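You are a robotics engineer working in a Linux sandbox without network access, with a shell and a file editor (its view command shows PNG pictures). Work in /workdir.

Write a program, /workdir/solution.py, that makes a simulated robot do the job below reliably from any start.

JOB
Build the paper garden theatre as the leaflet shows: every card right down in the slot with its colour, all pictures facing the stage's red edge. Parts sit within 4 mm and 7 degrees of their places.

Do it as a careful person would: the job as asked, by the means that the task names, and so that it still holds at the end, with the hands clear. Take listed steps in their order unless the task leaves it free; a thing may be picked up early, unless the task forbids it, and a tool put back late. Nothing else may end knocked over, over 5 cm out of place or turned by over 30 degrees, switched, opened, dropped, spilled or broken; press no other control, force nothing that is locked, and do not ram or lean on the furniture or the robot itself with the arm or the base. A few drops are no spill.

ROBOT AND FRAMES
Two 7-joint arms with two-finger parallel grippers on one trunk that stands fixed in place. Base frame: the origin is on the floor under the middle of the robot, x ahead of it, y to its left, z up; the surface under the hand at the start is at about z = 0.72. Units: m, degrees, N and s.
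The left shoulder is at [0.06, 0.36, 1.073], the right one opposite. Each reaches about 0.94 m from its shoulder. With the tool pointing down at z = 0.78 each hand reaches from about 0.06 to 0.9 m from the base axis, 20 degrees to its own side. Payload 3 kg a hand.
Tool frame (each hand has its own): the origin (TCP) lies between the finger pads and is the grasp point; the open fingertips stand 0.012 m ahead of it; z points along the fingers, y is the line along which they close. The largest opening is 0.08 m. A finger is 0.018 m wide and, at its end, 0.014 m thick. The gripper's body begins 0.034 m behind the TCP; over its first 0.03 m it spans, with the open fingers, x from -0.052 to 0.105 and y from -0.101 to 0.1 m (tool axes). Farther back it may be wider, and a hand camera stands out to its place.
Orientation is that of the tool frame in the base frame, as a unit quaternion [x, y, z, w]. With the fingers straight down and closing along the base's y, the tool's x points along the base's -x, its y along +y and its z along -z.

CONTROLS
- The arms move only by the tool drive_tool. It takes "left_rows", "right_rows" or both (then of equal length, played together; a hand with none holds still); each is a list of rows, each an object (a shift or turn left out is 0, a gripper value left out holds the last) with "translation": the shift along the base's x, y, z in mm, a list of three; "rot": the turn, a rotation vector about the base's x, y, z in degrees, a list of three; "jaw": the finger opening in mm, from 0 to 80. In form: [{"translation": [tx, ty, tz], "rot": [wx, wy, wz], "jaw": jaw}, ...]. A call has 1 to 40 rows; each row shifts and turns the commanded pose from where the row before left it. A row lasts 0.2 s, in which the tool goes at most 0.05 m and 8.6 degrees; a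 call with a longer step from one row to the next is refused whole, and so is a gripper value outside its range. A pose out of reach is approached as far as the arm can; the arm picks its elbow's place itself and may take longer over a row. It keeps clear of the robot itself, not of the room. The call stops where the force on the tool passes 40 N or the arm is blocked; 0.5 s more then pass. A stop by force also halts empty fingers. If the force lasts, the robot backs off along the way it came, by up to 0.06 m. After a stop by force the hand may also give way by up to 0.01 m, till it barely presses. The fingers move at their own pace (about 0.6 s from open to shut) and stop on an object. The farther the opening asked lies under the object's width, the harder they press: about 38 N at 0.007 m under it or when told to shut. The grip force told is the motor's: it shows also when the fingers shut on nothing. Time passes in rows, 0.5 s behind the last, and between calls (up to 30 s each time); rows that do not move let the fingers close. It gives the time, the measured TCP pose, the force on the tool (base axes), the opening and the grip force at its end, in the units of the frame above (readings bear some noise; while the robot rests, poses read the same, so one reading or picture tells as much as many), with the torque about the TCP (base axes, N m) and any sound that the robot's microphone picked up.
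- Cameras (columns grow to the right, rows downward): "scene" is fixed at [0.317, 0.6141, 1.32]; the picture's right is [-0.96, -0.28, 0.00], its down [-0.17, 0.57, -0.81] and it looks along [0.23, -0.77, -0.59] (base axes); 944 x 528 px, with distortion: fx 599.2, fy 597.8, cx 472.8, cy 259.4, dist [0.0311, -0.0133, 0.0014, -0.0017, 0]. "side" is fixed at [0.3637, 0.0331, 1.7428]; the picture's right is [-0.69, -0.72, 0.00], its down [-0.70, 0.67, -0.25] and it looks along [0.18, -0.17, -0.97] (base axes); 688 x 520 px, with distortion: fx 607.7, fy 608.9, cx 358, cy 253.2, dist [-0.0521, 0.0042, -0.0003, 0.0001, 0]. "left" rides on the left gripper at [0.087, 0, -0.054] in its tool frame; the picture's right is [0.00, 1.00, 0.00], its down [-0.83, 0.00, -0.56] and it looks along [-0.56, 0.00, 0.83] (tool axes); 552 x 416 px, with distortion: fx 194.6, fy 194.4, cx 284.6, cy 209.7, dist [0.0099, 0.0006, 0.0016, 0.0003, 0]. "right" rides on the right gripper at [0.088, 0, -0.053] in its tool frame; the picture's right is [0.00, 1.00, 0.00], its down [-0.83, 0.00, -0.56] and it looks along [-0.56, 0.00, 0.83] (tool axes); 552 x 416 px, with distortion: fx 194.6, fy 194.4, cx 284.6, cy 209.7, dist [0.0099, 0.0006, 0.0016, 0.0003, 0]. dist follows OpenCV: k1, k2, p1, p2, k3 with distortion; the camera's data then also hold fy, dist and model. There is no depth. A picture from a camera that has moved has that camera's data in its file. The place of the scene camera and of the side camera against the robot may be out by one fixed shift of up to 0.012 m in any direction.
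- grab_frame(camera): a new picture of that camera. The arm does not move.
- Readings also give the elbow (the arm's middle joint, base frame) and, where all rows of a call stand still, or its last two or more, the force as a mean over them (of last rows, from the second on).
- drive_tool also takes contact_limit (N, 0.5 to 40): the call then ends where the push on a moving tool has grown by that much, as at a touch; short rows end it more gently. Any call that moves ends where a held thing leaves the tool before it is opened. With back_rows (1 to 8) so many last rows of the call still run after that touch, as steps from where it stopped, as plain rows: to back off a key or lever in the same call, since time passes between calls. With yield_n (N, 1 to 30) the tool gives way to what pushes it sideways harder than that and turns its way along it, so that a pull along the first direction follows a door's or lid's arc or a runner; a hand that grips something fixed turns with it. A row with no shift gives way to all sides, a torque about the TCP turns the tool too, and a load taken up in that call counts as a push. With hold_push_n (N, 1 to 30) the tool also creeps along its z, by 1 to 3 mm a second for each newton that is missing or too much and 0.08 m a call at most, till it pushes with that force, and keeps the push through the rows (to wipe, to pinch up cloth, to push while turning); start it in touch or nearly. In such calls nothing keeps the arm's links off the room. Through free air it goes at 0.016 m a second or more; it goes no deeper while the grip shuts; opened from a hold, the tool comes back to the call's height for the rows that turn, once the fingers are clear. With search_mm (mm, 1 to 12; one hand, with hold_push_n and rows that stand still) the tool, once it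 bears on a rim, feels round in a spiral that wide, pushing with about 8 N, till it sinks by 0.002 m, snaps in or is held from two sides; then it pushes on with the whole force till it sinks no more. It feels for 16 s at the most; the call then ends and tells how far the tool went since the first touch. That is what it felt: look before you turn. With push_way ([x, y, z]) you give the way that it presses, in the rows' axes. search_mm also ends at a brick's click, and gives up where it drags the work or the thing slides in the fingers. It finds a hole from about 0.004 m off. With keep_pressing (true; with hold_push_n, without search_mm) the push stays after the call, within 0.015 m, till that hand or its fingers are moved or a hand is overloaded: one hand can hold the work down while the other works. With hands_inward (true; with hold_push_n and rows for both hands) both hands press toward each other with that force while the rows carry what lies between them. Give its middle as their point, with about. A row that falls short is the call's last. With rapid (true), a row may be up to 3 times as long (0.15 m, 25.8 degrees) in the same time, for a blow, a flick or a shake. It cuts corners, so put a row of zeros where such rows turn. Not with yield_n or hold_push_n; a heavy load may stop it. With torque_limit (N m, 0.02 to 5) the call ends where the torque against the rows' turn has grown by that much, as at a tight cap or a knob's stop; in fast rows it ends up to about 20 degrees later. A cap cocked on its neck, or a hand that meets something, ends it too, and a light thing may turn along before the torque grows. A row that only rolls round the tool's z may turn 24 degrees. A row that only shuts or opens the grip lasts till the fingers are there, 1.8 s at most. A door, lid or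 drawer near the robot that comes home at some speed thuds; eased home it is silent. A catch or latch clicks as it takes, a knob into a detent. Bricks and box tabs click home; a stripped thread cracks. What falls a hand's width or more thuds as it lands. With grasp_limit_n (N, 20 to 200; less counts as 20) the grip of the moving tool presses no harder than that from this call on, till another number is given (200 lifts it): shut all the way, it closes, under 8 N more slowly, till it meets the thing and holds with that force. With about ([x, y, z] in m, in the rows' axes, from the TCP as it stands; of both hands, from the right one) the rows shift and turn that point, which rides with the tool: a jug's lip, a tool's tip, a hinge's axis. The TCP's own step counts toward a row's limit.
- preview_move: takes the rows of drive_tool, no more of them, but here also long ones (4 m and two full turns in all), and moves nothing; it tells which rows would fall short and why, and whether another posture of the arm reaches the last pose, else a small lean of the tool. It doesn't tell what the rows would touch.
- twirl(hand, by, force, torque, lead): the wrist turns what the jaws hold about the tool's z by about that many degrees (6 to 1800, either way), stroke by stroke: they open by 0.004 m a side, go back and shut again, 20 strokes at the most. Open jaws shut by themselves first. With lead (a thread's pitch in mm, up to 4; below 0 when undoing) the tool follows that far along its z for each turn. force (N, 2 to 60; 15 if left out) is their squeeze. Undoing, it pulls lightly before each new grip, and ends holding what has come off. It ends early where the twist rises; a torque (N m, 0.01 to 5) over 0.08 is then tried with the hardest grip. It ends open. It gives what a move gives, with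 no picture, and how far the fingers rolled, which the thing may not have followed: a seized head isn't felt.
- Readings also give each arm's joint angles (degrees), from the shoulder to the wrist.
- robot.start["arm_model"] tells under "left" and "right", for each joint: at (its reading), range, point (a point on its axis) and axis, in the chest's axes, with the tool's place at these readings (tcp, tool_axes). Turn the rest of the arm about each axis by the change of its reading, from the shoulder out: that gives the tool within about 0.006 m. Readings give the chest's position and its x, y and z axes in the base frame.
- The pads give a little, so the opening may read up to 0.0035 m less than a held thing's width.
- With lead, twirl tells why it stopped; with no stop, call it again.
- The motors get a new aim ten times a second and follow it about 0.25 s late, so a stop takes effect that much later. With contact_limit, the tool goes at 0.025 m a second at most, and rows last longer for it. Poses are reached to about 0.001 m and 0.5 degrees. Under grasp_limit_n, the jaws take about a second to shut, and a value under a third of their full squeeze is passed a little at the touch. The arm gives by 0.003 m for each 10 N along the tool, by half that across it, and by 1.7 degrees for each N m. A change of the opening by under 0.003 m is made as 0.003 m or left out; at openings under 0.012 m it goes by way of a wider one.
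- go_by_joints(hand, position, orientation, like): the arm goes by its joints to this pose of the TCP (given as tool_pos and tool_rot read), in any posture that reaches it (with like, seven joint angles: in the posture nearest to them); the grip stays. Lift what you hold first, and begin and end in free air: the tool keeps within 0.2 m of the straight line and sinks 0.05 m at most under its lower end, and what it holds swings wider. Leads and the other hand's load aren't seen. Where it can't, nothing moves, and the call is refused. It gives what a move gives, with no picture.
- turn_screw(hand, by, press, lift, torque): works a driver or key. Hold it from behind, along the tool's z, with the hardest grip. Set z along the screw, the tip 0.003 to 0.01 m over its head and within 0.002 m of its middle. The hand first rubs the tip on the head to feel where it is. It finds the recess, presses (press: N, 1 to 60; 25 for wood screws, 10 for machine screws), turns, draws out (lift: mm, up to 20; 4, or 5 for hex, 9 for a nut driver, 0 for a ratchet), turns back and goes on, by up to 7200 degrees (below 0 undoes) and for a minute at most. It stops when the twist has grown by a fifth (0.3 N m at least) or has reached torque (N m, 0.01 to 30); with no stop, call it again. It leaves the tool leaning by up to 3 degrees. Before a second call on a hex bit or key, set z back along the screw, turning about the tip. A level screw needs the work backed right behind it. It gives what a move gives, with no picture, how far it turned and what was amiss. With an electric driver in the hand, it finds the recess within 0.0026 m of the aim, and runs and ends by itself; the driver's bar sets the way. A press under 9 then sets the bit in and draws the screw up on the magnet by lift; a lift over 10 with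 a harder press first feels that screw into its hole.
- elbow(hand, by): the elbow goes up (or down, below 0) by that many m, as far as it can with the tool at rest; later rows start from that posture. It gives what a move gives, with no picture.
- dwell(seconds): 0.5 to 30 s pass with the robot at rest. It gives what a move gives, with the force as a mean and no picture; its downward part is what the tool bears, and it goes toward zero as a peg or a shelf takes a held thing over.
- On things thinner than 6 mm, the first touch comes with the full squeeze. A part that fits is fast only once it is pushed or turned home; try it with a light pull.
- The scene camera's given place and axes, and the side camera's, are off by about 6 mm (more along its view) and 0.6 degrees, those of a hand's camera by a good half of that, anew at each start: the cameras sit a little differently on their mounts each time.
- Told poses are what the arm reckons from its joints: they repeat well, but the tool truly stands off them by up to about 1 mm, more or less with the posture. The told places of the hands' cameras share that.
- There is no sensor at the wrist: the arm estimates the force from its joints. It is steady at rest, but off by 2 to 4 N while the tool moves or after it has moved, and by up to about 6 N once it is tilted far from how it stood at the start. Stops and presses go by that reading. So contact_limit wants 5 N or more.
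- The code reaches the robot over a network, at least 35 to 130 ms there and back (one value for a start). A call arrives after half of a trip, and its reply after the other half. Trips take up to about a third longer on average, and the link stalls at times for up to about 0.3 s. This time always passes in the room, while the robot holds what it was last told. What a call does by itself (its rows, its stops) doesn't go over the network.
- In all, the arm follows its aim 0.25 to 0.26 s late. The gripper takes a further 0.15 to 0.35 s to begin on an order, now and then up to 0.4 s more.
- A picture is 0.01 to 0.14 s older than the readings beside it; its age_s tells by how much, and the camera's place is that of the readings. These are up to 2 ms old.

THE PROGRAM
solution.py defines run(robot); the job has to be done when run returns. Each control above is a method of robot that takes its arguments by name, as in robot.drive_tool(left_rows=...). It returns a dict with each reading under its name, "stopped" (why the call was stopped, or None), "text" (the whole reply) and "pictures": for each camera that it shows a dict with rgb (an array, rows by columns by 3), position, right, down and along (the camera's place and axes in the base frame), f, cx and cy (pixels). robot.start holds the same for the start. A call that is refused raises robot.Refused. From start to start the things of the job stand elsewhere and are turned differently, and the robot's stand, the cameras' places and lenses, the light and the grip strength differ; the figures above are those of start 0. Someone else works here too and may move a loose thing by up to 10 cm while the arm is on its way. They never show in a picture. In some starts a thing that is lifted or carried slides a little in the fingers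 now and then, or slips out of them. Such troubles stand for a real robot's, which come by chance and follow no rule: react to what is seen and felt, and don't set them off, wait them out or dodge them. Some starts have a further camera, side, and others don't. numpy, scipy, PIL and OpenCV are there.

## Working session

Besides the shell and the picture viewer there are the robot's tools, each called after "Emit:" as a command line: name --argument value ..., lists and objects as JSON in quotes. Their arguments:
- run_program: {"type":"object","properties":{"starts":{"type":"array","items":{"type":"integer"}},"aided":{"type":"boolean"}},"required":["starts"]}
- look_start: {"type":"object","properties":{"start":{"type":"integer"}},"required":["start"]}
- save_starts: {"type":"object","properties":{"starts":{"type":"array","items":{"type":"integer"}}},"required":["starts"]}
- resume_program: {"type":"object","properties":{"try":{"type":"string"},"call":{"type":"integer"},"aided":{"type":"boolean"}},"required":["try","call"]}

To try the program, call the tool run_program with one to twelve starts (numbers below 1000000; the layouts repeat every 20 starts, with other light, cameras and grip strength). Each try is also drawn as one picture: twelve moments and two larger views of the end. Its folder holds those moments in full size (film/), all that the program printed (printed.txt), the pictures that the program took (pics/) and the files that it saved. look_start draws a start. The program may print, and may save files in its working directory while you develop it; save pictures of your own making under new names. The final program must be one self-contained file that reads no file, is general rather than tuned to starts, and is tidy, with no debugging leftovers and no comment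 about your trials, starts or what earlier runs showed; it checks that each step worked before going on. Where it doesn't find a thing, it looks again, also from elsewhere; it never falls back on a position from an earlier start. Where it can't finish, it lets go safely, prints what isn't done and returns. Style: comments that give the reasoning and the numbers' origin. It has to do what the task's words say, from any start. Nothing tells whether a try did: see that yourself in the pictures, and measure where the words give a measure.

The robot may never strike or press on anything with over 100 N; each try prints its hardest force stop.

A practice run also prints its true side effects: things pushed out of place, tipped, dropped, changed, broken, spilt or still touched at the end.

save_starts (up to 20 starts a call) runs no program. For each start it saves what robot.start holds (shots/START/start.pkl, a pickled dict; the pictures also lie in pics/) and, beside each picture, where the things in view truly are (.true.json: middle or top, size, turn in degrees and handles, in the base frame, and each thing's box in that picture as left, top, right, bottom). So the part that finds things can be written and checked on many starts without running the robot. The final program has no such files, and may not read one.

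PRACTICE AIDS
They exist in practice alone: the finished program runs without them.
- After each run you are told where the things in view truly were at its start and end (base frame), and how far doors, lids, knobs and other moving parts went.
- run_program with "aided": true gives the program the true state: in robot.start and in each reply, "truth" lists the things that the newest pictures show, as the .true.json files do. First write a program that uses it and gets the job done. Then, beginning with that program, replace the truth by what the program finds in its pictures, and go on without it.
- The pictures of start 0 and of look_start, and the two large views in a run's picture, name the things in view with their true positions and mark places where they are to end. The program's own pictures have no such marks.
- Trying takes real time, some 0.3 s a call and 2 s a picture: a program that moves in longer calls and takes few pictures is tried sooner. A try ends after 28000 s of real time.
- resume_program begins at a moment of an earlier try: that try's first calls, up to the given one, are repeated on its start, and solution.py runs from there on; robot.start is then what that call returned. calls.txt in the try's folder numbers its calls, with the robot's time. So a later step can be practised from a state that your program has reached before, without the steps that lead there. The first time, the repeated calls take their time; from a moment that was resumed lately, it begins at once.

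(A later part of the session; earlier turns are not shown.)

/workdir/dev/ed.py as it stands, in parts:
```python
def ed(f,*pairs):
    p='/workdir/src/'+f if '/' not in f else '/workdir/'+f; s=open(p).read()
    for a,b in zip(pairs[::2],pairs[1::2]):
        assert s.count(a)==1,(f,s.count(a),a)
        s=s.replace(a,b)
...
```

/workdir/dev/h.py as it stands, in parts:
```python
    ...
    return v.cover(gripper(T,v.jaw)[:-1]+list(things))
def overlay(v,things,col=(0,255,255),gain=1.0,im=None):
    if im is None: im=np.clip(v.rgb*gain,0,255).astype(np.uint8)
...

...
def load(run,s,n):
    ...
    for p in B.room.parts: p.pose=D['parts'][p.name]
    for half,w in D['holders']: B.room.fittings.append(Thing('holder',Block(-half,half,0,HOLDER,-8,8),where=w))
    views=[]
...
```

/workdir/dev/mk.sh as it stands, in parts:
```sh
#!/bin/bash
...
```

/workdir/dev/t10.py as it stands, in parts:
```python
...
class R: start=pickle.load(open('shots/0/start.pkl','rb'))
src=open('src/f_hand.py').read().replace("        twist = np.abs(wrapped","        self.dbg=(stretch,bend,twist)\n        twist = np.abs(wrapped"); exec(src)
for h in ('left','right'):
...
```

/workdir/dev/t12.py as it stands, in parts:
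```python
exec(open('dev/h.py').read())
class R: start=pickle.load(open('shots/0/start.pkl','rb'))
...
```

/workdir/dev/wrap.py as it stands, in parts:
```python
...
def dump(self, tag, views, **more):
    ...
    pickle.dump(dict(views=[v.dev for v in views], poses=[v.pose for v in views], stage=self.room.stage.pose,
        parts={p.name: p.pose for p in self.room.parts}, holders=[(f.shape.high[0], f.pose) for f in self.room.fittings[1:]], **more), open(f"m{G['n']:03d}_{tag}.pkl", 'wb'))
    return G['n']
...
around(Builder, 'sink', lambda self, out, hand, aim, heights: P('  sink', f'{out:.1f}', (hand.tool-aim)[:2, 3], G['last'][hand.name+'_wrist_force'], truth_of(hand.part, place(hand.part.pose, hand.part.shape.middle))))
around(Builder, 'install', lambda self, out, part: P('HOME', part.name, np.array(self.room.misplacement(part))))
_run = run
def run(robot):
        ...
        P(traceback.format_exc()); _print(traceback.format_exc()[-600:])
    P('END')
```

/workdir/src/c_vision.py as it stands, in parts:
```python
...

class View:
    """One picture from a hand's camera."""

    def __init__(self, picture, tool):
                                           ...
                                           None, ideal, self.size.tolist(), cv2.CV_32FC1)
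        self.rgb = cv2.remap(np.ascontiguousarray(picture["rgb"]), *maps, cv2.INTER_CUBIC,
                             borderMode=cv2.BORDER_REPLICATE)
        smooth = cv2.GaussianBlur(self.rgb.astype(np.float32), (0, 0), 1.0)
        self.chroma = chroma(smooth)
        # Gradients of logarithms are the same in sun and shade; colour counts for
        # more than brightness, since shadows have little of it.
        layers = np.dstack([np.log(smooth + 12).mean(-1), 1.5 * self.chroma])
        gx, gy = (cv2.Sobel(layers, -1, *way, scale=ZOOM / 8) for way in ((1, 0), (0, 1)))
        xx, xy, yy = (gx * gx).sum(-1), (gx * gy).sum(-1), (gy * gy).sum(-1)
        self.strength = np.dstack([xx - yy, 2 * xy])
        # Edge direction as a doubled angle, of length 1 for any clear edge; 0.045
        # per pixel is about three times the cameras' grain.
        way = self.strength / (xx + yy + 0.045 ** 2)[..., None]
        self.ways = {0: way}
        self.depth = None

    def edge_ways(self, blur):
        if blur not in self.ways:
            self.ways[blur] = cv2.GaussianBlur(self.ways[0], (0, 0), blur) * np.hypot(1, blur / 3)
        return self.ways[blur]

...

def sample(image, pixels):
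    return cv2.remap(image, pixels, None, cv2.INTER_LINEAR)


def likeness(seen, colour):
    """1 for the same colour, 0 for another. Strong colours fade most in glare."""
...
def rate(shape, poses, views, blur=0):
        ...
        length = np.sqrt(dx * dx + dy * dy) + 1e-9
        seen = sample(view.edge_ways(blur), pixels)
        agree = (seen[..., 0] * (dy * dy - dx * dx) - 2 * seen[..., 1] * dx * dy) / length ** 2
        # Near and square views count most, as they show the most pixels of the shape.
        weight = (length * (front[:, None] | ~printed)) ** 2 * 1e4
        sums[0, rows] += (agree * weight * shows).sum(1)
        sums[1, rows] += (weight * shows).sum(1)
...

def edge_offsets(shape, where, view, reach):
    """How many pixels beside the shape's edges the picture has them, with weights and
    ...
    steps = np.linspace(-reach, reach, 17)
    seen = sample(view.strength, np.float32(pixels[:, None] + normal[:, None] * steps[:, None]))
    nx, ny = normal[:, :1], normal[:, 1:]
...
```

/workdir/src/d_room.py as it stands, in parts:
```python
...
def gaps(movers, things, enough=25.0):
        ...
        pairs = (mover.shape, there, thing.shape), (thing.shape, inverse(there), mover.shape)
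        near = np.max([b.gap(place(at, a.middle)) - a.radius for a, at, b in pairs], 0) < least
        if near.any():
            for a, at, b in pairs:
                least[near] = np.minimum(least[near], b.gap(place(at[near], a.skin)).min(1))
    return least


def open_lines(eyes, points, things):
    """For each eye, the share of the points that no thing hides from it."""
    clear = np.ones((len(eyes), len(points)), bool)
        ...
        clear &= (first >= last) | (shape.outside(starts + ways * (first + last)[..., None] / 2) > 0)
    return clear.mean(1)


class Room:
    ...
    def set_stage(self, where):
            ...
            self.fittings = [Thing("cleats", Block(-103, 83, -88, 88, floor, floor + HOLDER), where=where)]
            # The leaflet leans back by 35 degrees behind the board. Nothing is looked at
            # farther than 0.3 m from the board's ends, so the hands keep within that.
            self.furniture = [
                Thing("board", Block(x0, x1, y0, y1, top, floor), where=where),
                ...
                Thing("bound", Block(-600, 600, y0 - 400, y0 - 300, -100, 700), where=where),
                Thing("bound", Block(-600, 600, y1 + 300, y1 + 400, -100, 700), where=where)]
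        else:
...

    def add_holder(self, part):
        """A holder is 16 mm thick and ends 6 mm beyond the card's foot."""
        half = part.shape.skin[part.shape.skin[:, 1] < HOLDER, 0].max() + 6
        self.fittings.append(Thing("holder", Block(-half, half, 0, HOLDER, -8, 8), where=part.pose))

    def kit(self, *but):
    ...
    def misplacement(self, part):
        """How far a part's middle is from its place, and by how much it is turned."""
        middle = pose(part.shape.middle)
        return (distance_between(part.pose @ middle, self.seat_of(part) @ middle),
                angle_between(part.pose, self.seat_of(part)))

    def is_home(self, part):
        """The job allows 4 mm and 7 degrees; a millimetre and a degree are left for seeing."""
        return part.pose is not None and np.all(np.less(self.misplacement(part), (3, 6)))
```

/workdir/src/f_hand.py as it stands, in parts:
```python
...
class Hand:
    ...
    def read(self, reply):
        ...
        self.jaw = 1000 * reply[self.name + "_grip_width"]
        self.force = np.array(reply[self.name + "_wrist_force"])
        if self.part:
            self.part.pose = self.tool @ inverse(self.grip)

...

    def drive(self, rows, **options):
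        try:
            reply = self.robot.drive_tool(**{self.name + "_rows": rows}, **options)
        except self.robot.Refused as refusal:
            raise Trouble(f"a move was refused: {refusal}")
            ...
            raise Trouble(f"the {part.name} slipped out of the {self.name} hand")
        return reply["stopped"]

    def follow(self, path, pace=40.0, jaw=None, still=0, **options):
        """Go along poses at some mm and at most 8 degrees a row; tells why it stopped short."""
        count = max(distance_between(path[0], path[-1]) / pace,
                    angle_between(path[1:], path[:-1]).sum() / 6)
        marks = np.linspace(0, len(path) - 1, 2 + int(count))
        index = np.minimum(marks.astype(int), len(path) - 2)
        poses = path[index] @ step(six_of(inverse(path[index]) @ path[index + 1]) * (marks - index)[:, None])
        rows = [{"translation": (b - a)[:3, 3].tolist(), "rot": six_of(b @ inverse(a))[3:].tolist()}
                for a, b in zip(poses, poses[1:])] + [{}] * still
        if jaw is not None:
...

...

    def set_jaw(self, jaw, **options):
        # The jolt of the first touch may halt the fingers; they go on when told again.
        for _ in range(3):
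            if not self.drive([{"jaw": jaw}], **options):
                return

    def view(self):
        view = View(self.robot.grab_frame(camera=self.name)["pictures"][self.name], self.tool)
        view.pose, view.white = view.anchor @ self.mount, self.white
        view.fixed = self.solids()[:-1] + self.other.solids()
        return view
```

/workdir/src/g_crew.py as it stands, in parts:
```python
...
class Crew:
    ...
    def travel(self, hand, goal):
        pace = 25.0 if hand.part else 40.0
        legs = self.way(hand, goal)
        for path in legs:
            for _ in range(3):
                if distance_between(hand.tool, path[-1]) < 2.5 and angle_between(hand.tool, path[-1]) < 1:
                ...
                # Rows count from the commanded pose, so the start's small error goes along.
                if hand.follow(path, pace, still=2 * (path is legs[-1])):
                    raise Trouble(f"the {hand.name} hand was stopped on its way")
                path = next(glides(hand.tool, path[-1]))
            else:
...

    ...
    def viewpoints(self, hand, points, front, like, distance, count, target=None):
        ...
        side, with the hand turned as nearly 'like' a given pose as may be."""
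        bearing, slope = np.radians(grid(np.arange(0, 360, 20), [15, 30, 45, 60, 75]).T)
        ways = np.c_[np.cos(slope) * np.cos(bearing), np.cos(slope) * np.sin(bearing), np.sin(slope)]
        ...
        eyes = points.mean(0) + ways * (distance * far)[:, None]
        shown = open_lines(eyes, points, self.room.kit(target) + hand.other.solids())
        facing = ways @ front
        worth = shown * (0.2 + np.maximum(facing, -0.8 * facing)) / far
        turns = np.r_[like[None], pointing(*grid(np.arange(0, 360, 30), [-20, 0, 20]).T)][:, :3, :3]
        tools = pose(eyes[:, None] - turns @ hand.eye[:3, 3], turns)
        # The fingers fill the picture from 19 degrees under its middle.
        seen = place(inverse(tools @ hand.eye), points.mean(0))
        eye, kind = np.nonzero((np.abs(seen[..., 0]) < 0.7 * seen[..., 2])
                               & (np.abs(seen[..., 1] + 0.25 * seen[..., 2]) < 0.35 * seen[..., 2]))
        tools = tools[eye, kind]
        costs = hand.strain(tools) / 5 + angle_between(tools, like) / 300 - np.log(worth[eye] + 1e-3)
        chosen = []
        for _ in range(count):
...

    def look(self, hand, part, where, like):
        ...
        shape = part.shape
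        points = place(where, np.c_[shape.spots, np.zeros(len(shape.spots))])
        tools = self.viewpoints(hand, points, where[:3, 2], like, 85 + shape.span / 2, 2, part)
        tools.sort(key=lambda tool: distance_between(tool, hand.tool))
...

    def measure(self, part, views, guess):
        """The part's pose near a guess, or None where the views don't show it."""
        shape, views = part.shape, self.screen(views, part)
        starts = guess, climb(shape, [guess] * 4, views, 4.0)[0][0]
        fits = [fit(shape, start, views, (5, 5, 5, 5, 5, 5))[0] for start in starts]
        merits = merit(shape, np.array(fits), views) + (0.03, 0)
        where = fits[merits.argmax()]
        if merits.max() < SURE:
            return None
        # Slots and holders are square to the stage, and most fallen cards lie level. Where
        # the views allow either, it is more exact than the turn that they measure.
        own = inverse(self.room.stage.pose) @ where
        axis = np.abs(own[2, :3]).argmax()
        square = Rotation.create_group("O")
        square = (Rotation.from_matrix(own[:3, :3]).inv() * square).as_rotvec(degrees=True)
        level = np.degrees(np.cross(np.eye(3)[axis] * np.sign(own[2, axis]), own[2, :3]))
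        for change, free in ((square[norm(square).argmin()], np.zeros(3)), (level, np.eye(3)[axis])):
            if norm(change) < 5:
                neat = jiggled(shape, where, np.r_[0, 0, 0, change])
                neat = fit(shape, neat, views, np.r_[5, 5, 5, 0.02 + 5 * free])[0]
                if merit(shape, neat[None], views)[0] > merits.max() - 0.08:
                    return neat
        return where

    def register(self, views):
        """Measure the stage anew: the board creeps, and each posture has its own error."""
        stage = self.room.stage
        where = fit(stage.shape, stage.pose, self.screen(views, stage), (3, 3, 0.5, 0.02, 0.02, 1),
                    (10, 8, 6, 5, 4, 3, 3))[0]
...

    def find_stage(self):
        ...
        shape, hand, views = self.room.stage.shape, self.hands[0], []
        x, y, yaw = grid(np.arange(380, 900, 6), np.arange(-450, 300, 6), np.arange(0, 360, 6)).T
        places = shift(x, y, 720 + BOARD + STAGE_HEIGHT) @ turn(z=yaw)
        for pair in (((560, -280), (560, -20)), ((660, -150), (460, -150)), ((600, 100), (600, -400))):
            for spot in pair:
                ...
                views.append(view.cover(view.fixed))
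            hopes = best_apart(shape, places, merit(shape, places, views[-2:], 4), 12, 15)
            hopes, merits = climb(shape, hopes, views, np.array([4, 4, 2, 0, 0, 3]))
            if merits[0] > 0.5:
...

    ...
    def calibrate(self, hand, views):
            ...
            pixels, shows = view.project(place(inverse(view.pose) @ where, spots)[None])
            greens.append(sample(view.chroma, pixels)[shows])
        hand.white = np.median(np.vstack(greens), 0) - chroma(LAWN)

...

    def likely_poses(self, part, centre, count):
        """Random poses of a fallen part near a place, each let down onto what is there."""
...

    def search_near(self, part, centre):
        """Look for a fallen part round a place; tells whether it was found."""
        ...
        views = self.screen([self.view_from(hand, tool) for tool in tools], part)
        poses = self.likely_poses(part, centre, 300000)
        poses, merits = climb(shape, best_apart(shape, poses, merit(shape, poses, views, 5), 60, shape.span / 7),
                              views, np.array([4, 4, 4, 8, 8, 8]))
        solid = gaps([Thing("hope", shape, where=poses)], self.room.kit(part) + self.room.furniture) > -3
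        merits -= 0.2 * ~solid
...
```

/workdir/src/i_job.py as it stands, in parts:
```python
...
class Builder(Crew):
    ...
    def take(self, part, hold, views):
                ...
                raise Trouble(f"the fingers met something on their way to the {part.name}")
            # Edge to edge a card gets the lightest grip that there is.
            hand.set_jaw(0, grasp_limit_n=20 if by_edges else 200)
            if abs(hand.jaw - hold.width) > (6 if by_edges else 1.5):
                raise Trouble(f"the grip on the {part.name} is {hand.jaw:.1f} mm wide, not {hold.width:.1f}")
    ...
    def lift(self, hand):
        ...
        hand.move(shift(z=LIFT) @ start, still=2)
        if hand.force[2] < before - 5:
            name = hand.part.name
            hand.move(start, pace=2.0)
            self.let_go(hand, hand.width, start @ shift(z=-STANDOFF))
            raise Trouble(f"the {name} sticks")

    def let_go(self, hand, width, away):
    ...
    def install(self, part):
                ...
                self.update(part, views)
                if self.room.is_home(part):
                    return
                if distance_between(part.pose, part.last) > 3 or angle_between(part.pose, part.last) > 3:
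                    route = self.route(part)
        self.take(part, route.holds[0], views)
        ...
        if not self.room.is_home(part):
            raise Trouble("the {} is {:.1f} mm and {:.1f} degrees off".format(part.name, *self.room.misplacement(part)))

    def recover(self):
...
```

```bash
cd /workdir; python3 - <<'E'
exec(open('dev/ed.py').read())
ed('d_room.py',
'''Block(-600, 600, y1 + 300, y1 + 400, -100, 700)''','''Block(-600, 600, y1 + 450, y1 + 550, -100, 700)''',
'''            # The leaflet leans back by 35 degrees behind the board. Nothing is looked at
            # farther than 0.3 m from the board's ends, so the hands keep within that.
''','''            # The leaflet leans back by 35 degrees behind the board. Nothing is looked at far
            # beyond the board's ends, so the hands keep within bounds there.
''',
'''        """A holder is 16 mm thick and ends 6 mm beyond the card's foot."""
        half = part.shape.skin[part.shape.skin[:, 1] < HOLDER, 0].max() + 6
        self.fittings.append(Thing("holder", Block(-half, half, 0, HOLDER, -8, 8), where=part.pose))
''','''        """A holder is 16 mm thick and ends 6 mm beyond the card's foot; a comb has two posts."""
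        half = part.shape.skin[part.shape.skin[:, 1] < HOLDER, 0].max() + 6
        spans = [(-51, -39, 0, 13), (39, 51, 0, 13)] if "comb" in part.name else [(-half, half, 0, HOLDER)]
        self.fittings += [Thing("holder", Block(*span, -8, 8), where=part.pose) for span in spans]
''',
'''        """How far a part's middle is from its place, and by how much it is turned."""
        middle = pose(part.shape.middle)
        return (distance_between(part.pose @ middle, self.seat_of(part) @ middle),
                angle_between(part.pose, self.seat_of(part)))
''','''        """How far a part's middle is from its place, how far above it, and its turn."""
        off = place(part.pose, part.shape.middle) - place(self.seat_of(part), part.shape.middle)
        return norm(off), off[2], angle_between(part.pose, self.seat_of(part))
''',
'''        """The job allows 4 mm and 7 degrees; a millimetre and a degree are left for seeing."""
        return part.pose is not None and np.all(np.less(self.misplacement(part), (3, 6)))
''','''        """The job allows 4 mm and 7 degrees. A wide card that is right down may lean in the
        play of its slot, which takes up to 3.4 mm of that until the combs set it upright."""
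        return part.pose is not None and np.all(np.less(self.misplacement(part), (3.9, 2, 6)))
''',
'''    """For each eye, the share of the points that no thing hides from it."""''','''    """For each eye, which of the points no thing hides from it."""''',
'''    return clear.mean(1)''','''    return clear''')
ed('c_vision.py',
'''        weight = (length * (front[:, None] | ~printed)) ** 2 * 1e4
''','''        weight = np.minimum(100 * length, 0.9) ** 2 * (front[:, None] | ~printed)
''')
ed('f_hand.py',
'''        self.force = np.array(reply[self.name + "_wrist_force"])
''','''        self.force = np.array(reply[self.name + "_wrist_force"])
        self.elbow = 1000 * np.array(reply[self.name + "_elbow"])
''',
'''    def drive(self, rows, **options):
        try:
            reply = self.robot.drive_tool(**{self.name + "_rows": rows}, **options)
''','''    def order(self, control, **arguments):
        """Call a control and take in its readings; tells why it was stopped, if it was."""
        try:
            reply = control(**arguments)
''',
'''        return reply["stopped"]
''','''        return reply["stopped"]

    def drive(self, rows, **options):
        return self.order(self.robot.drive_tool, **{self.name + "_rows": rows}, **options)

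    def tuck_elbow(self):
        """Turns of the hand swing the elbow aside, where it could meet a wall."""
        aside = unit(np.cross(UP, place(self.tool, (0, 0, -207)) - self.shoulder))
        if abs(dot(self.elbow - self.shoulder, aside)) > 130:
            self.order(self.robot.elbow, hand=self.name, by=0.25)
''',
'''        """Go along poses at some mm and at most 8 degrees a row; tells why it stopped short."""
        count = max(distance_between(path[0], path[-1]) / pace,
                    angle_between(path[1:], path[:-1]).sum() / 6)
''','''        """Go along poses at some mm and at most 6 degrees a row; tells why it stopped short."""
        count = max(distance_between(path[0], path[-1]) / pace,
                    angle_between(path[1:], path[:-1]).sum() / 6)
''',
'''    def set_jaw(self, jaw, **options):
        # The jolt of the first touch may halt the fingers; they go on when told again.
        for _ in range(3):
            if not self.drive([{"jaw": jaw}], **options):
                return
''','''    def set_jaw(self, jaw, **options):
        # The jolt of the first touch may halt the fingers; they go on when told again.
        for _ in range(3):
            if not self.drive([{"jaw": jaw}], **options):
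                return

    def shut(self, width):
        """Close on a card, the last bit from near by so as not to jolt it. Edge to edge it
        gets the lightest grip that there is."""
        self.set_jaw(width + 2.5, grasp_limit_n=200)
        self.set_jaw(0, grasp_limit_n=20 if width > CARD else 200)
''')
ed('g_crew.py',
'''        legs = self.way(hand, goal)
        for path in legs:
''','''        # After each eighth of a turn the elbow is seen to.
        legs = []
        for path in self.way(hand, goal):
            cuts = np.linspace(0, len(path) - 1, 2 + int(angle_between(path[1:], path[:-1]).sum() / 50)).astype(int)
            legs += [path[a:b + 1] for a, b in zip(cuts, cuts[1:])]
        for path in legs:
''',
'''                if hand.follow(path, pace, still=2 * (path is legs[-1])):
                    raise Trouble(f"the {hand.name} hand was stopped on its way")
''','''                stopped = hand.follow(path, pace, still=2 * (path is legs[-1]))
                hand.tuck_elbow()
                if stopped:
                    raise Trouble(f"the {hand.name} hand was stopped on its way")
''',
'''grid(np.arange(0, 360, 20), [15, 30, 45, 60, 75]).T''','''grid(np.arange(0, 360, 20), np.arange(-45, 76, 15)).T''',
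'''        shown = open_lines(eyes, points, self.room.kit(target) + hand.other.solids())
        facing = ways @ front
        worth = shown * (0.2 + np.maximum(facing, -0.8 * facing)) / far
''','''        clear = open_lines(eyes, points, self.room.kit(target) + self.room.furniture[:3] + hand.other.solids())
''',
'''        # The fingers fill the picture from 19 degrees under its middle.
        seen = place(inverse(tools @ hand.eye), points.mean(0))
        eye, kind = np.nonzero((np.abs(seen[..., 0]) < 0.7 * seen[..., 2])
                               & (np.abs(seen[..., 1] + 0.25 * seen[..., 2]) < 0.35 * seen[..., 2]))
        tools = tools[eye, kind]
        costs = hand.strain(tools) / 5 + angle_between(tools, like) / 300 - np.log(worth[eye] + 1e-3)
''','''        # The picture ends 54 degrees to the sides and 47 up; the fingers begin 19 degrees down.
        x, y, z = np.moveaxis(place(inverse(tools @ hand.eye), points), -1, 0)
        shown = (clear[:, None] & (np.abs(x) < 1.15 * z) & (y > -0.85 * z) & (y < 0.22 * z)).mean(-1)
        eye, kind = np.nonzero(shown > 0.2)
        tools, facing = tools[eye, kind], ways[eye] @ front
        worth = shown[eye, kind] ** 2 * (0.2 + np.maximum(facing, -0.8 * facing)) / far[eye]
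        costs = hand.strain(tools) / 5 + angle_between(tools, like) / 150 - np.log(worth)
''',
'''        points = place(where, np.c_[shape.spots, np.zeros(len(shape.spots))])
        tools = self.viewpoints''','''        points = shape.edges["coarse"][0]
        points = place(where, np.c_[points, np.zeros(len(points))])
        tools = self.viewpoints''')
s=open('src/g_crew.py').read()
a=s.index('    def measure(self'); b=s.index('    def register(')
s=s[:a]+'''    def measure(self, part, views, guess):
        """The part's pose near a guess, or None where the views don't show it.

        Slots and holders are square to the stage, and most fallen cards lie level. Where
        the views allow either, it is more exact than the turn that they measure.
        """
        shape, views = part.shape, self.screen(views, part)
        fits, bonuses = [], []
        for start in (guess, climb(shape, [guess] * 4, views, 4.0)[0][0]):
            free = fit(shape, start, views, (5, 5, 5, 5, 5, 5))[0]
            fits.append(free)
            bonuses.append(0.0)
            near = start if start is guess else free
            own = inverse(self.room.stage.pose) @ near
            upward = np.eye(3)[np.abs(own[2, :3]).argmax()]
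            level = np.degrees(np.cross(upward * np.sign(upward @ own[2, :3]), own[2, :3]))
            square = (Rotation.from_matrix(own[:3, :3]).inv() * Rotation.create_group("O")).as_rotvec(degrees=True)
            for change, turns, bonus in ((square[norm(square).argmin()], 0 * upward, 0.08), (level, upward, 0.04)):
                if norm(change) < 6:
                    neat = jiggled(shape, near, np.r_[0, 0, 0, change])
                    neat = climb(shape, [neat] * 2, views, np.r_[2, 2, 2, 2 * turns], (3, 2, 1, 0), 40)[0][0]
                    fits.append(fit(shape, neat, views, np.r_[5, 5, 5, 0.02 + 5 * turns], (3, 3, 3))[0])
                    bonuses.append(bonus)
        merits = merit(shape, np.array(fits), views, 1)
        best = np.argmax(merits + bonuses)
        return fits[best] if merits[best] > SURE else None

'''+s[b:]
open('src/g_crew.py','w').write(s)
ed('i_job.py',
'''            # Edge to edge a card gets the lightest grip that there is.
            hand.set_jaw(0, grasp_limit_n=20 if by_edges else 200)
''','''            hand.shut(hold.width)
''',
'''        if hand.force[2] < before - 5:
            name = hand.part.name
            hand.move(start, pace=2.0)
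            self.let_go(hand, hand.width, start @ shift(z=-STANDOFF))
            raise Trouble(f"the {name} sticks")
''','''        if hand.force[2] > before - 5:
            return
        # Set the board down again. A touch on the way shows that the part was free after all.
        if self.sink(hand, start, (12, 0)) > 5:
            hand.move(shift(z=LIFT) @ start, pace=3.0)
            return
        name = hand.part.name
        self.let_go(hand, hand.width, start @ shift(z=-STANDOFF))
        raise Trouble(f"the {name} sticks")
''',
'''                if self.room.is_home(part):
                    return
''','''                if self.room.is_home(part):
                    part.pose = self.room.seat_of(part)
                    return
''',
'''            raise Trouble("the {} is {:.1f} mm and {:.1f} degrees off".format(part.name, *self.room.misplacement(part)))
''','''            off, _, turned = self.room.misplacement(part)
            raise Trouble(f"the {part.name} is {off:.1f} mm and {turned:.1f} degrees off")
        part.pose = self.room.seat_of(part)
''')
ed('dev/wrap.py',
'''holders=[(f.shape.high[0], f.pose) for f in self.room.fittings[1:]], **more)''','''holders=[(np.r_[f.shape.low, f.shape.high], f.pose) for f in self.room.fittings[1:]], truth=G['truth'], **more)''',
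'''P('HOME', part.name, np.array(self.room.misplacement(part))))''','''P('HOME', part.name))
_order = Hand.order
def a_order(self, control, **k):
    before = self.elbow
    out = _order(self, control, **k)
    if 'by' in k: P('  elbow', self.name, before, self.elbow, G['last'][self.name+'_joint angles'])
    return out
Hand.order = a_order''')
ed('dev/h.py',"Block(-half,half,0,HOLDER,-8,8)","(Block(-half,half,0,HOLDER,-8,8) if np.ndim(half)==0 else Block(half[0],half[2],half[1],half[3],-8,8))")
E
cat > dev/t13.py <<'E'
exec(open('dev/h.py').read())
import re
run=int(sys.argv[1]); res=[]
for s in map(int,sys.argv[2:]):
    for l in open(f'runs/{run:03d}_start{s}/log.txt'):
        m=re.search(r'measure (\d+) ([a-z ]+) \[.*err \[(.*?)\] true yaw ([\d.-]+) tilt (\d+)',l)
        if not m: continue
        B,views,part,D=load(run,s,int(m[1])); old=np.array(m[3].split(),float); tr=place(D['out'],part.shape.middle)-old
        if norm(old)>50: continue
        t=time.time(); w=B.measure(part,views,D['guess']); t=time.time()-t
        if w is None: print(s,m[1],part.name,'NONE'); continue
        e=place(w,part.shape.middle)-tr; res.append(np.r_[old,e,t]); mm=merit(part.shape,w[None],views,1)[0]
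        if np.abs(e).max()>1.4 or mm<.65: print(s,m[1],part.name,old,e,m[5],round(mm,2),six_of(inverse(D['guess'])@w)[3:])
res=np.array(res); print(len(res),np.sqrt((res**2).mean(0)),np.abs(res).max(0))
E
(python3 dev/t13.py 14 1 17 & python3 dev/t13.py 14 14; wait)
```

```text
45 [0.43 0.42 0.41 0.47 0.42 0.46 0.4 ] [1.1  0.9  0.9  1.16 0.91 1.13 0.55]
1 28 tulip [-0.3  0.8  0.3] [ 1.73  1.46 -1.32] 0 0.87 [-0. -0. -0.]
1 49 backdrop [ 0.8 -9.   3. ] [0.24 0.74 1.49] 0 1.1 [ 0.01 -0.23  0.  ]
1 50 backdrop [ 2.2 -6.9  2.2] [0.13 0.43 1.62] 0 1.08 [-2.56 -4.97  3.84]
1 52 backdrop [-0.1  1.5  2. ] [0.1  1.51 1.86] 90 1.2 [-0.24 -0.64 -0.59]
17 29 daisy [ 0.2 -0.2  0.7] [ 0.25 -0.2   0.66] 0 0.63 [ 0.   -0.61 -0.  ]
17 30 daisy [ 0.1 -0.2  0.7] [ 0.12 -0.21  0.69] 0 0.64 [ 0. -0. -0.]
17 52 backdrop [-0.4 -0.5 -0.7] [-1.21 -0.62 -2.64] 3 0.98 [0.01 0.   0.01]
17 69 right comb [ 0.3 44.6 -0.3] [ 0.27 44.61 -0.29] 0 1.2 [-0.   -0.37 -0.  ]
17 70 right comb [ 0.2 44.8 -0.4] [ 0.2  44.8  -0.38] 0 1.2 [0.   0.01 0.  ]
83 [0.53 7.06 0.83 0.51 6.96 0.83 0.41] [ 2.2  44.8   3.    1.73 44.8   2.64  1.05]
```

```bash
cd /workdir; python3 - <<'E'
exec(open('dev/ed.py').read())
ed('g_crew.py',
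'''            for change, turns, bonus in ((square[norm(square).argmin()], 0 * upward, 0.08), (level, upward, 0.04)):
''','''            square = square[norm(square).argmin()]
            for change, turns, bonus in ((square, 0 * upward, 0.08), (square, np.eye(3)[0], 0.05), (level, upward, 0.04)):
''',
'''        Slots and holders are square to the stage, and most fallen cards lie level. Where
        the views allow either, it is more exact than the turn that they measure.
''','''        Slots and holders are square to the stage and only let a card lean, and most fallen
        cards lie level. Where the views allow such a pose, it is more exact than a free one.
''')
E
cat > dev/drop.py <<'E'

# ===== injected drops (development only) =====
DROP_P = 0.25
def inject(spy, k):
    B = G.get('B')
    if not B: return
    if 'dice' not in G: G['dice'] = np.random.default_rng(int(spy.start['pictures']['scene']['rgb'][::7, ::7].sum()) + SALT); G['plan'] = {}
    dice = G['dice']
    for h in B.hands:
        rows = k.get(h.name + '_rows')
        if not rows or not h.part or h.width > CARD or 'contact_limit' in k: continue
        run = np.cumsum([norm(np.array(r.get('translation', [0, 0, 0]))) for r in rows])
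        if h.part.name not in G['plan']: G['plan'][h.part.name] = dice.uniform(30, 300) if dice.random() < DROP_P else 1e9
        left = G['plan'][h.part.name]; G['plan'][h.part.name] -= run[-1]
        if left < run[-1]:
            i = max(int(np.searchsorted(run, left)) - 2, 0); G['plan'][h.part.name] = 1e9
            spy.r.drive_tool(**{h.name + '_rows': rows[:i] + [dict(rows[i], jaw=9)] + rows[i + 1:i + 4]}); G['calls'] += 1
            k[h.name + '_rows'] = [{'jaw': 0}]; P('INJECT', h.part.name)
_init = Builder.__init__
def a_init(self, robot): _init(self, robot); G['B'] = self
Builder.__init__ = a_init
def dev_build(self):
    for part in self.room.parts:
        for n in range(4):
            if self.room.is_home(part): break
            try: self.install(part)
            except Trouble as trouble:
                P('TROUBLE', trouble); self.recover()
                if 'no way to get' in str(trouble) or 'not to be found' in str(trouble): break
        if not self.room.is_home(part):
            P('GIVEUP', part.name); part.last = None
Builder.build = dev_build
E
echo "SALT = 0" > dev/salt.py; dev/mk.sh dev/wrap.py dev/drop.py dev/salt.py; python3 dev/t13.py 14 17
```

```text
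1736 solution.py
17 29 daisy [ 0.2 -0.2  0.7] [ 0.25 -0.2   0.66] 0 0.63 [ 0.   -0.61 -0.  ]
17 30 daisy [ 0.1 -0.2  0.7] [ 0.12 -0.21  0.69] 0 0.64 [ 0. -0. -0.]
17 69 right comb [ 0.3 44.6 -0.3] [ 0.27 44.61 -0.29] 0 1.2 [-0.   -0.37 -0.  ]
17 70 right comb [ 0.2 44.8 -0.4] [ 0.2  44.8  -0.38] 0 1.2 [0.   0.01 0.  ]
50 [0.52 8.95 0.7  0.49 8.95 0.74 0.4 ] [ 1.5  44.8   1.4   1.3  44.8   1.34  0.68]
```

Emit:
run_program --starts '[1,2,3,4,8,9,14,15]' --aided true

```text
start 1: the simulator could not run this start; take another

start 2: the simulator could not run this start; take another

start 3: the simulator could not run this start; take another

start 4: the simulator could not run this start; take another

start 8: the simulator could not run this start; take another

start 9: the simulator could not run this start; take another

start 14: the program did not end by itself; ended at 98 s after 55 calls; force stops 0; side effects: none; picture: runs/016_start14/film.png
truly, at the start (base frame, m): card rose middle [0.415, -0.16, 0.756], turned -90.0 degrees; card tulip middle [0.415, -0.228, 0.757], turned -90.0 degrees; card daisy middle [0.415, -0.296, 0.757], turned -90.0 degrees; card lupin middle [0.415, -0.364, 0.758], turned -90.0 degrees; card toadstool middle [0.49, -0.16, 0.75], turned -90.0 degrees; card bird middle [0.49, -0.228, 0.753], turned -90.0 degrees; card butterfly middle [0.49, -0.296, 0.756], turned -90.0 degrees; card watering can middle [0.49, -0.364, 0.747], turned -90.0 degrees; card clipped tree middle [0.565, -0.16, 0.758], turned -90.0 degrees; card gate middle [0.565, -0.228, 0.749], turned -90.0 degrees; card backdrop middle [0.642, 0.18, 0.782], turned -90.0 degrees; card arch middle [0.468, 0.18, 0.782], turned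 -90.0 degrees; card arch middle [0.584, 0.18, 0.782], turned -90.0 degrees; card arch middle [0.41, 0.18, 0.782], turned -90.0 degrees; card arch middle [0.526, 0.18, 0.782], turned -90.0 degrees; card comb middle [0.53, 0.295, 0.742], turned 0.0 degrees
truly, at the end (base frame, m): card rose middle [0.415, -0.16, 0.756], turned -90.0 degrees; card tulip middle [0.415, -0.228, 0.757], turned -90.0 degrees; card daisy middle [0.415, -0.296, 0.757], turned -90.0 degrees; card lupin middle [0.415, -0.364, 0.758], turned -90.0 degrees; card toadstool middle [0.49, -0.16, 0.75], turned -90.0 degrees; card bird middle [0.49, -0.228, 0.753], turned -90.0 degrees; card butterfly middle [0.49, -0.296, 0.756], turned -90.0 degrees; card watering can middle [0.49, -0.364, 0.747], turned -90.0 degrees; card clipped tree middle [0.565, -0.16, 0.758], turned -90.0 degrees; card gate middle [0.565, -0.228, 0.749], turned -90.0 degrees; card backdrop middle [0.642, 0.18, 0.782], turned -90.0 degrees; card arch middle [0.468, 0.18, 0.782], turned -90.0 degrees; card arch middle [0.584, 0.18, 0.782], turned -90.0 degrees; card arch middle [0.41, 0.18, 0.782], turned -90.0 degrees; card arch middle [0.526, 0.18, 0.782], turned -90.0 degrees; card comb middle [0.53, 0.295, 0.742], turned 0.0 degrees

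start 15: the program did not end by itself; ended at 102 s after 58 calls; force stops 0; side effects: none; picture: runs/016_start15/film.png
truly, at the start (base frame, m): card rose middle [0.465, -0.36, 0.756], turned -90.0 degrees; card tulip middle [0.465, -0.428, 0.757], turned -90.0 degrees; card daisy middle [0.465, -0.496, 0.757], turned -90.0 degrees; card lupin middle [0.465, -0.564, 0.758], turned -90.0 degrees; card toadstool middle [0.54, -0.36, 0.75], turned -90.0 degrees; card bird middle [0.54, -0.428, 0.753], turned -90.0 degrees; card butterfly middle [0.54, -0.496, 0.756], turned -90.0 degrees; card watering can middle [0.54, -0.564, 0.747], turned -90.0 degrees; card clipped tree middle [0.615, -0.36, 0.758], turned -90.0 degrees; card gate middle [0.615, -0.428, 0.749], turned -90.0 degrees; card backdrop middle [0.692, -0.02, 0.782], turned -90.0 degrees; card arch middle [0.518, -0.02, 0.782], turned -90.0 degrees; card arch middle [0.634, -0.02, 0.782], turned -90.0 degrees; card arch middle [0.46, -0.02, 0.782], turned -90.0 degrees; card arch middle [0.576, -0.02, 0.782], turned -90.0 degrees; card comb middle [0.58, 0.095, 0.742], turned 0.0 degrees
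truly, at the end (base frame, m): card rose middle [0.465, -0.36, 0.756], turned -90.0 degrees; card tulip middle [0.465, -0.428, 0.757], turned -90.0 degrees; card daisy middle [0.465, -0.496, 0.757], turned -90.0 degrees; card lupin middle [0.465, -0.564, 0.758], turned -90.0 degrees; card toadstool middle [0.54, -0.36, 0.75], turned -90.0 degrees; card bird middle [0.54, -0.428, 0.753], turned -90.0 degrees; card butterfly middle [0.54, -0.496, 0.756], turned -90.0 degrees; card watering can middle [0.54, -0.564, 0.747], turned -90.0 degrees; card clipped tree middle [0.615, -0.36, 0.758], turned -90.0 degrees; card gate middle [0.615, -0.428, 0.749], turned -90.0 degrees; card backdrop middle [0.692, -0.02, 0.782], turned -90.0 degrees; card arch middle [0.518, -0.02, 0.782], turned -90.0 degrees; card arch middle [0.634, -0.02, 0.782], turned -90.0 degrees; card arch middle [0.46, -0.02, 0.782], turned -90.0 degrees; card arch middle [0.576, -0.02, 0.782], turned -90.0 degrees; card comb middle [0.58, 0.095, 0.742], turned 0.0 degrees
```

```bash
cd /workdir; ls runs | grep 016; for s in 14 15; do tail -n 3 runs/016_start$s/log.txt | cut -c1-200; tail -n 5 runs/016_start$s/printed.txt | cut -c1-300; tail -n 2 runs/016_start$s/calls.txt; done; free -g; df -h /workdir /tmp | cat; du -sh runs; cat /sys/fs/cgroup/memory.max /sys/fs/cgroup/memory.peak /sys/fs/cgroup/memory.events 2>/dev/null
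```

```text
016_start1
016_start14
016_start15
016_start2
016_start3
016_start4
016_start8
016_start9
[22 45s 71r] calib 1 right 7 [1.98, 3.83, 1.63, 0.07, 0.03, 0.28] [559.6, -20.31, 742.98, -0.07, 0.03, -0.22] [0.05000000074505806, 0.05999999865889549]
[42 77s 91r] calib 2 left 7 [1.93, -1.53, 4.14, -0.2, 0.27, -0.12] [559.86, -19.94, 743.36, 0.02, 0.04, 0.13] [0.05000000074505806, 0.05000000074505806]
[45 84s 94r]   elbow left [ -50.9  475.1 1357.9] [ -42.   387.  1382.1] [2.7, -32.6, -15.4, 149.6, -9.5, 62.2, -6.1]
54 95.1 s drive_tool
55 98.0 s drive_tool
[22 45s 73r] calib 1 right 7 [3.94, 0.07, 3.67, -0.02, 0.16, -0.18] [610.09, -219.76, 744.63, 0.01, 0.03, -0.08] [0.03999999910593033, 0.07999999821186066]
[42 76s 92r] calib 2 left 7 [-0.54, -0.33, 3.95, -0.02, 0.03, -0.01] [609.37, -219.11, 743.11, 0.15, 0.04, -0.01] [0.009999999776482582, 0.05999999865889549]
[44 82s 95r]   elbow left [ -50.9  504.  1344. ] [ -46.   411.9 1378.2] [10.6, -34.0, -22.8, 149.3, -14.3, 63.1, -2.2]
57 99.7 s grab_frame
58 101.6 s drive_tool
               total        used        free      shared  buff/cache   available
Mem:               3           0           3           0           0           3
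Swap:              0           0           0
Filesystem      Size  Used Avail Use% Mounted on
/dev/vda        252G  2.7G   79G   4% /
/dev/vda        252G  2.7G   79G   4% /
1.1G	runs
```

```bash
cd /workdir; for s in 1 2 3 4 8 9; do echo $s $(ls runs/016_start$s | wc -l) $(tail -n 1 runs/016_start$s/log.txt 2>/dev/null| cut -c1-100); done; dmesg 2>/dev/null | tail -5 | cut -c1-200; free -m; ps aux --sort=-rss | head -5 | cut -c1-160; ls -la --time-style=full-iso runs/016_start1 runs/016_start14/log.txt | head
```

```text
1 25 [42 77s 282r] calib 2 left 7 [0.37, -0.07, 3.33, 0.1, -0.11, -0.26] [760.17, -19.73, 744.82, 0.03, -
2 25 [44 117s 283r] elbow left [ -52.9 494.1 1348.9] [ -39.9 370. 1384. ] [-2.8, -32.1, -10.4, 149.7
3 25 [42 79s 282r] calib 2 left 7 [-0.83, 0.13, -9.22, 0.14, 0.09, -0.03] [759.32, -168.94, 745.44, 0.17,
4 33 [45 82s 97r] elbow left [ -52. 473.9 1358.1] [ -39.8 374.1 1384.1] [-1.5, -32.0, -11.7, 149.6,
8 32 [44 83s 96r] elbow left [ -52.2 506.8 1342.1] [ -45. 402. 1379.] [7.6, -33.4, -20.0, 149.3, -12.
9 25 [44 115s 282r] elbow left [ -52.1 517. 1337. ] [ -42.9 390.1 1381. ] [3.6, -32.9, -16.5, 149.4,
               total        used        free      shared  buff/cache   available
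Mem:            3984         351        3665          13         182        3633
Swap:              0           0           0
USER       PID %CPU %MEM    VSZ   RSS TTY      STAT START   TIME COMMAND
root         1  0.3  0.3  65588 13456 ?        S<Ll Dec29   0:59 /process_api --firecracker-init --addr 0.0.0.0:2024 --max-ws-buffer-size 32768 --block-local-co
agent     6246  0.0  0.1   7112  4220 ?        R    02:13   0:00 ps aux --sort=-rss
agent      434  0.0  0.0   6008  3488 ?        Ss   Dec29   0:00 bash /dev/fd/3
-rw-r--r-- 1 agent agent  479 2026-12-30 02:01:48.462403951 +0000 runs/016_start14/log.txt

runs/016_start1:
total 6428
drwxr-xr-x  4 agent agent   4096 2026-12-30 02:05:21.734394839 +0000 .
drwxr-xr-x 47 agent agent   4096 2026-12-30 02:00:28.718407357 +0000 ..
drwxr-xr-x  2 agent agent   4096 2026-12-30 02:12:20.158376964 +0000 .link
-rw-r--r--  1 agent agent    367 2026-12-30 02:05:10.638854045 +0000 log.txt
-rw-r--r--  1 agent agent   9567 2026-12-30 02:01:43.887676050 +0000 m001_calib.pkl
-rw-r--r--  1 agent agent   9566 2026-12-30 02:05:10.638854045 +0000 m002_calib.pkl
```

```bash
cd /workdir; rm -rf runs/016_start*; python3 - <<'E'
exec(open('dev/ed.py').read())
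ed('c_vision.py',
'''class View:
''','''class Layer:
    """Two values for each pixel, packed into small integers since many views are kept."""

    def __init__(self, values, limit, kind=np.uint8, shrink=1):
        self.zero, self.shrink = np.iinfo(kind).max // 2, shrink
        self.scale = np.float32(limit / self.zero)
        values = cv2.resize(values, None, fx=1 / shrink, fy=1 / shrink, interpolation=cv2.INTER_AREA)
        self.packed = (np.clip(values, -limit, limit) / self.scale + (self.zero + 0.5)).astype(kind)

    def unpack(self, packed):
        return (packed.astype(np.float32) - self.zero) * self.scale

    def at(self, pixels):
        return self.unpack(cv2.remap(self.packed, (pixels + 0.5) / self.shrink - 0.5, None,
                                     cv2.INTER_LINEAR, borderMode=cv2.BORDER_REPLICATE))


class View:
''',
'''        self.rgb = cv2.remap(np.ascontiguousarray(picture["rgb"]), *maps, cv2.INTER_CUBIC,
                             borderMode=cv2.BORDER_REPLICATE)
        smooth = cv2.GaussianBlur(self.rgb.astype(np.float32), (0, 0), 1.0)
        self.chroma = chroma(smooth)
''','''        rgb = cv2.remap(np.ascontiguousarray(picture["rgb"]), *maps, cv2.INTER_CUBIC,
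                        borderMode=cv2.BORDER_REPLICATE)
        smooth = cv2.GaussianBlur(rgb.astype(np.float32), (0, 0), 1.0)
        colours = chroma(smooth)
        self.chroma = Layer(colours, 1.8, shrink=ZOOM)
''',
'1.5 * self.chroma]','1.5 * colours]',
'''        self.strength = np.dstack([xx - yy, 2 * xy])
''','''        strength = np.dstack([xx - yy, 2 * xy])
        self.strength = Layer(strength, 1.5, np.uint16)
''',
'''        way = self.strength / (xx + yy + 0.045 ** 2)[..., None]
        self.ways = {0: way}
''','''        self.ways = {0: Layer(strength / (xx + yy + 0.045 ** 2)[..., None], 1.0)}
''',
'''            self.ways[blur] = cv2.GaussianBlur(self.ways[0], (0, 0), blur) * np.hypot(1, blur / 3)
''','''            ways = cv2.GaussianBlur(self.ways[0].unpack(self.ways[0].packed), (0, 0), blur)
            self.ways[blur] = Layer(ways * np.float32(np.hypot(1, blur / 3)), 1.8, shrink=ZOOM if blur > 1 else 1)
''',
'''def sample(image, pixels):
    return cv2.remap(image, pixels, None, cv2.INTER_LINEAR)


''','',
'sample(view.edge_ways(blur), pixels)','view.edge_ways(blur).at(pixels)',
'sample(view.chroma, pixels)','view.chroma.at(pixels)',
'sample(view.strength, np.float32(pixels[:, None] + normal[:, None] * steps[:, None]))','view.strength.at(np.float32(pixels[:, None] + normal[:, None] * steps[:, None]))')
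ed('g_crew.py',
'sample(view.chroma, pixels)','view.chroma.at(pixels)',
'''        x, y, yaw = grid(np.arange(380, 900, 6), np.arange(-450, 300, 6), np.arange(0, 360, 6)).T
        places = shift(x, y, 720 + BOARD + STAGE_HEIGHT) @ turn(z=yaw)
''','''        places = shift(*grid(np.arange(380, 900, 6), np.arange(-450, 300, 6), [720 + BOARD + STAGE_HEIGHT]).T)
''',
'''            hopes = best_apart(shape, places, merit(shape, places, views[-2:], 4), 12, 15)
''','''            hopes = shortlist(shape, (places @ spin for spin in turn(z=np.arange(0, 360, 6))), views[-2:], 4, 12, 15)
''',
'''        poses = self.likely_poses(part, centre, 300000)
        poses, merits = climb(shape, best_apart(shape, poses, merit(shape, poses, views, 5), 60, shape.span / 7),
                              views, np.array([4, 4, 4, 8, 8, 8]))
''','''        poses = shortlist(shape, self.likely_poses(part, centre), views, 5, 60, shape.span / 7)
        poses, merits = climb(shape, poses, views, np.array([4, 4, 4, 8, 8, 8]))
''')
ed('c_vision.py',
'''def edge_offsets(''','''def shortlist(shape, batches, views, blur, count, apart):
    """The best poses out of more than are good to keep at once."""
    kept, merits = [], []
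    for poses in batches:
        rated = merit(shape, poses, views, blur)
        best = np.argsort(-rated)[:10 * count]
        kept.append(poses[best])
        merits.append(rated[best])
    return best_apart(shape, np.concatenate(kept), np.concatenate(merits), count, apart)


def edge_offsets(''')
s=open('src/g_crew.py').read()
a=s.index('    def likely_poses('); b=s.index('    def search_near(')
s=s[:a]+'''    def likely_poses(self, part, centre, count=10000):
        """Batches of random poses of a fallen part near a place, each let down onto what is there."""
        room, shape, dice = self.room, part.shape, np.random.default_rng(1)
        yield np.array([room.seat_of(part)] + [thing.pose for thing in room.fittings[1:]])
        corner, heights = centre[:2] - 400, np.zeros((400, 400), np.float32)
        outlines = [place(thing.pose, thing.shape.skin) for thing in room.kit(part) + room.furniture[:2]]
        for points in sorted(outlines, key=lambda points: points[:, 2].max()):
            hull = cv2.convexHull(np.int32((points[:, :2] - corner) / 2))
            cv2.fillConvexPoly(heights, hull, float(points[:, 2].max()))
        rim = np.vstack([along_edge(shape.rings[-1], shape.span / 8)[0], shape.spots[::3]])
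        for _ in range(30):
            # Most lie flat, many lean a little on something, a few stand or lean steeply.
            kind = dice.choice(4, count, p=(0.4, 0.25, 0.1, 0.25))
            slope = np.choose(kind, (0, dice.uniform(3, 30, count), 90, dice.uniform(30, 90, count)))
            roll = np.where(kind == 2, dice.choice([0, 0, 90, 180, 270], count), dice.uniform(0, 360, count))
            poses = (shift(*(centre[:2] + dice.normal(0, 55, (count, 2)).clip(-200, 200)).T)
                     @ turn(z=dice.uniform(0, 360, count)) @ turn(x=slope) @ turn(z=roll)
                     @ turn(y=[0, 180])[dice.integers(2, size=count)] @ pose(-shape.middle))
            points = place(poses, np.c_[rim, np.zeros(len(rim))])
            cells = np.int32((points[..., :2] - corner) / 2)
            poses[:, 2, 3] += (heights[cells[..., 1], cells[..., 0]] - points[..., 2]).max(1) + CARD / 2
            yield poses

'''+s[b:]
open('src/g_crew.py','w').write(s)
ed('dev/h.py',"def overlay(v,","""_VI=View.__init__
def _vi(s,picture,tool):
    _VI(s,picture,tool); s.picture=picture
View.__init__=_vi
def _rgb(s):
    p=s.picture; f,cx,cy=p['f'],p['cx'],p['cy']
    maps=cv2.initUndistortRectifyMap(np.array([[f,0,cx],[0,p.get('fy',f),cy],[0,0,1]]),np.array(p['dist'],float),None,np.array([[2*f,0,2*cx],[0,2*f,2*cy],[0,0,1]]),s.size.tolist(),cv2.CV_32FC1)
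    return cv2.remap(np.ascontiguousarray(p['rgb']),*maps,cv2.INTER_CUBIC)
View.rgb=property(_rgb)
def overlay(v,""")
ed('dev/wrap.py',"    P('END')","    import resource; P('END', resource.getrusage(0).ru_maxrss // 1024, 'MB', round(time.process_time()), 'cpu')")
E
python3 dev/t13.py 14 17; python3 - <<'E'
import resource
exec(open('/workdir/dev/h.py').read())
mem=lambda t: print(t, resource.getrusage(0).ru_maxrss//1024, round(time.process_time(),1))
mem('start')
B,views,part,D=load(14,17,6); mem('load')
for p in B.room.parts[:10]: p.pose=None
B.find_standing(B.room.parts[:10],views); mem('standing')
print([None if p.pose is None else (inverse(B.room.stage.pose)@p.pose)[:2,3].round().tolist() for p in B.room.parts[:10]])
for p in B.room.parts[:1]+B.room.parts[10:12]+B.room.parts[15:16]: B.route(p); mem('route'+p.name)
E
```

```text
17 29 daisy [ 0.2 -0.2  0.7] [ 0.24 -0.21  0.67] 0 0.63 [ 0.   -0.61 -0.  ]
17 30 daisy [ 0.1 -0.2  0.7] [ 0.12 -0.21  0.69] 0 0.64 [ 0. -0. -0.]
17 69 right comb [ 0.3 44.6 -0.3] [ 0.27 44.61 -0.29] 0 1.2 [-0.   -0.37 -0.  ]
17 70 right comb [ 0.2 44.8 -0.4] [ 0.2  44.8  -0.38] 0 1.2 [0.   0.01 0.  ]
50 [0.52 8.95 0.7  0.5  8.95 0.74 0.38] [ 1.5  44.8   1.4   1.3  44.8   1.32  0.63]
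start 95 0.6
load 278 1.7
standing 278 17.5
[[-69.0, -208.0], [6.0, -141.0], [-69.0, -276.0], [-144.0, -345.0], [-144.0, -208.0], [-144.0, -276.0], [-69.0, -344.0], [-69.0, -141.0], [-144.0, -140.0], [6.0, -208.0]]
routebird 278 17.8
routebackdrop 855 20.1
routegreen arch 878 22.3Traceback (most recent call last):
  File "<stdin>", line 9, in <module>
  File "/workdir/src/i_job.py", line 19, in route
    return Route(self, part, self.grips[part])
  File "/workdir/src/h_route.py", line 60, in __init__
    self.holds, self.tip = self.direct() or self.handed_over()
                                            ~~~~~~~~~~~~~~~~^^
  File "/workdir/src/h_route.py", line 138, in handed_over
    raise Trouble(f"there is no way to get the {self.part.name} from where it is into its slot")
Trouble: there is no way to get the right comb from where it is into its slot
```

```bash
cd /workdir; python3 - <<'E'
exec(open('dev/ed.py').read())
ed('d_room.py',
'''        near = np.max([b.gap(place(at, a.middle)) - a.radius for a, at, b in pairs], 0) < least
        if near.any():
            for a, at, b in pairs:
                least[near] = np.minimum(least[near], b.gap(place(at[near], a.skin)).min(1))
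''','''        near = np.flatnonzero(np.max([b.gap(place(at, a.middle)) - a.radius for a, at, b in pairs], 0) < least)
        for first, (a, at, b) in itertools.product(range(0, len(near), 300), pairs):
            some = near[first:first + 300]
            least[some] = np.minimum(least[some], b.gap(place(at[some], a.skin)).min(1))
''')
E
python3 - <<'E'
import resource
exec(open('/workdir/dev/h.py').read())
mem=lambda t: print(t, resource.getrusage(0).ru_maxrss//1024, round(time.process_time(),1))
B,views,part,D=load(14,17,9); mem('load')
for p in B.room.parts[:1]+B.room.parts[10:12]: B.route(p); mem('route'+p.name)
B.hands[1].tool=B.hands[1].rest
B.view_from=lambda h,t:t
B.look(B.hands[0],B.room.parts[10],B.room.seat_of(B.room.parts[10]),B.hands[0].tool); mem('look')
E
dev/mk.sh dev/wrap.py dev/drop.py dev/salt.py
```

```text
load 242 1.1
routebird 242 1.4
routebackdrop 242 3.1
routegreen arch 242 4.7
look 242 4.9
1761 solution.py
```

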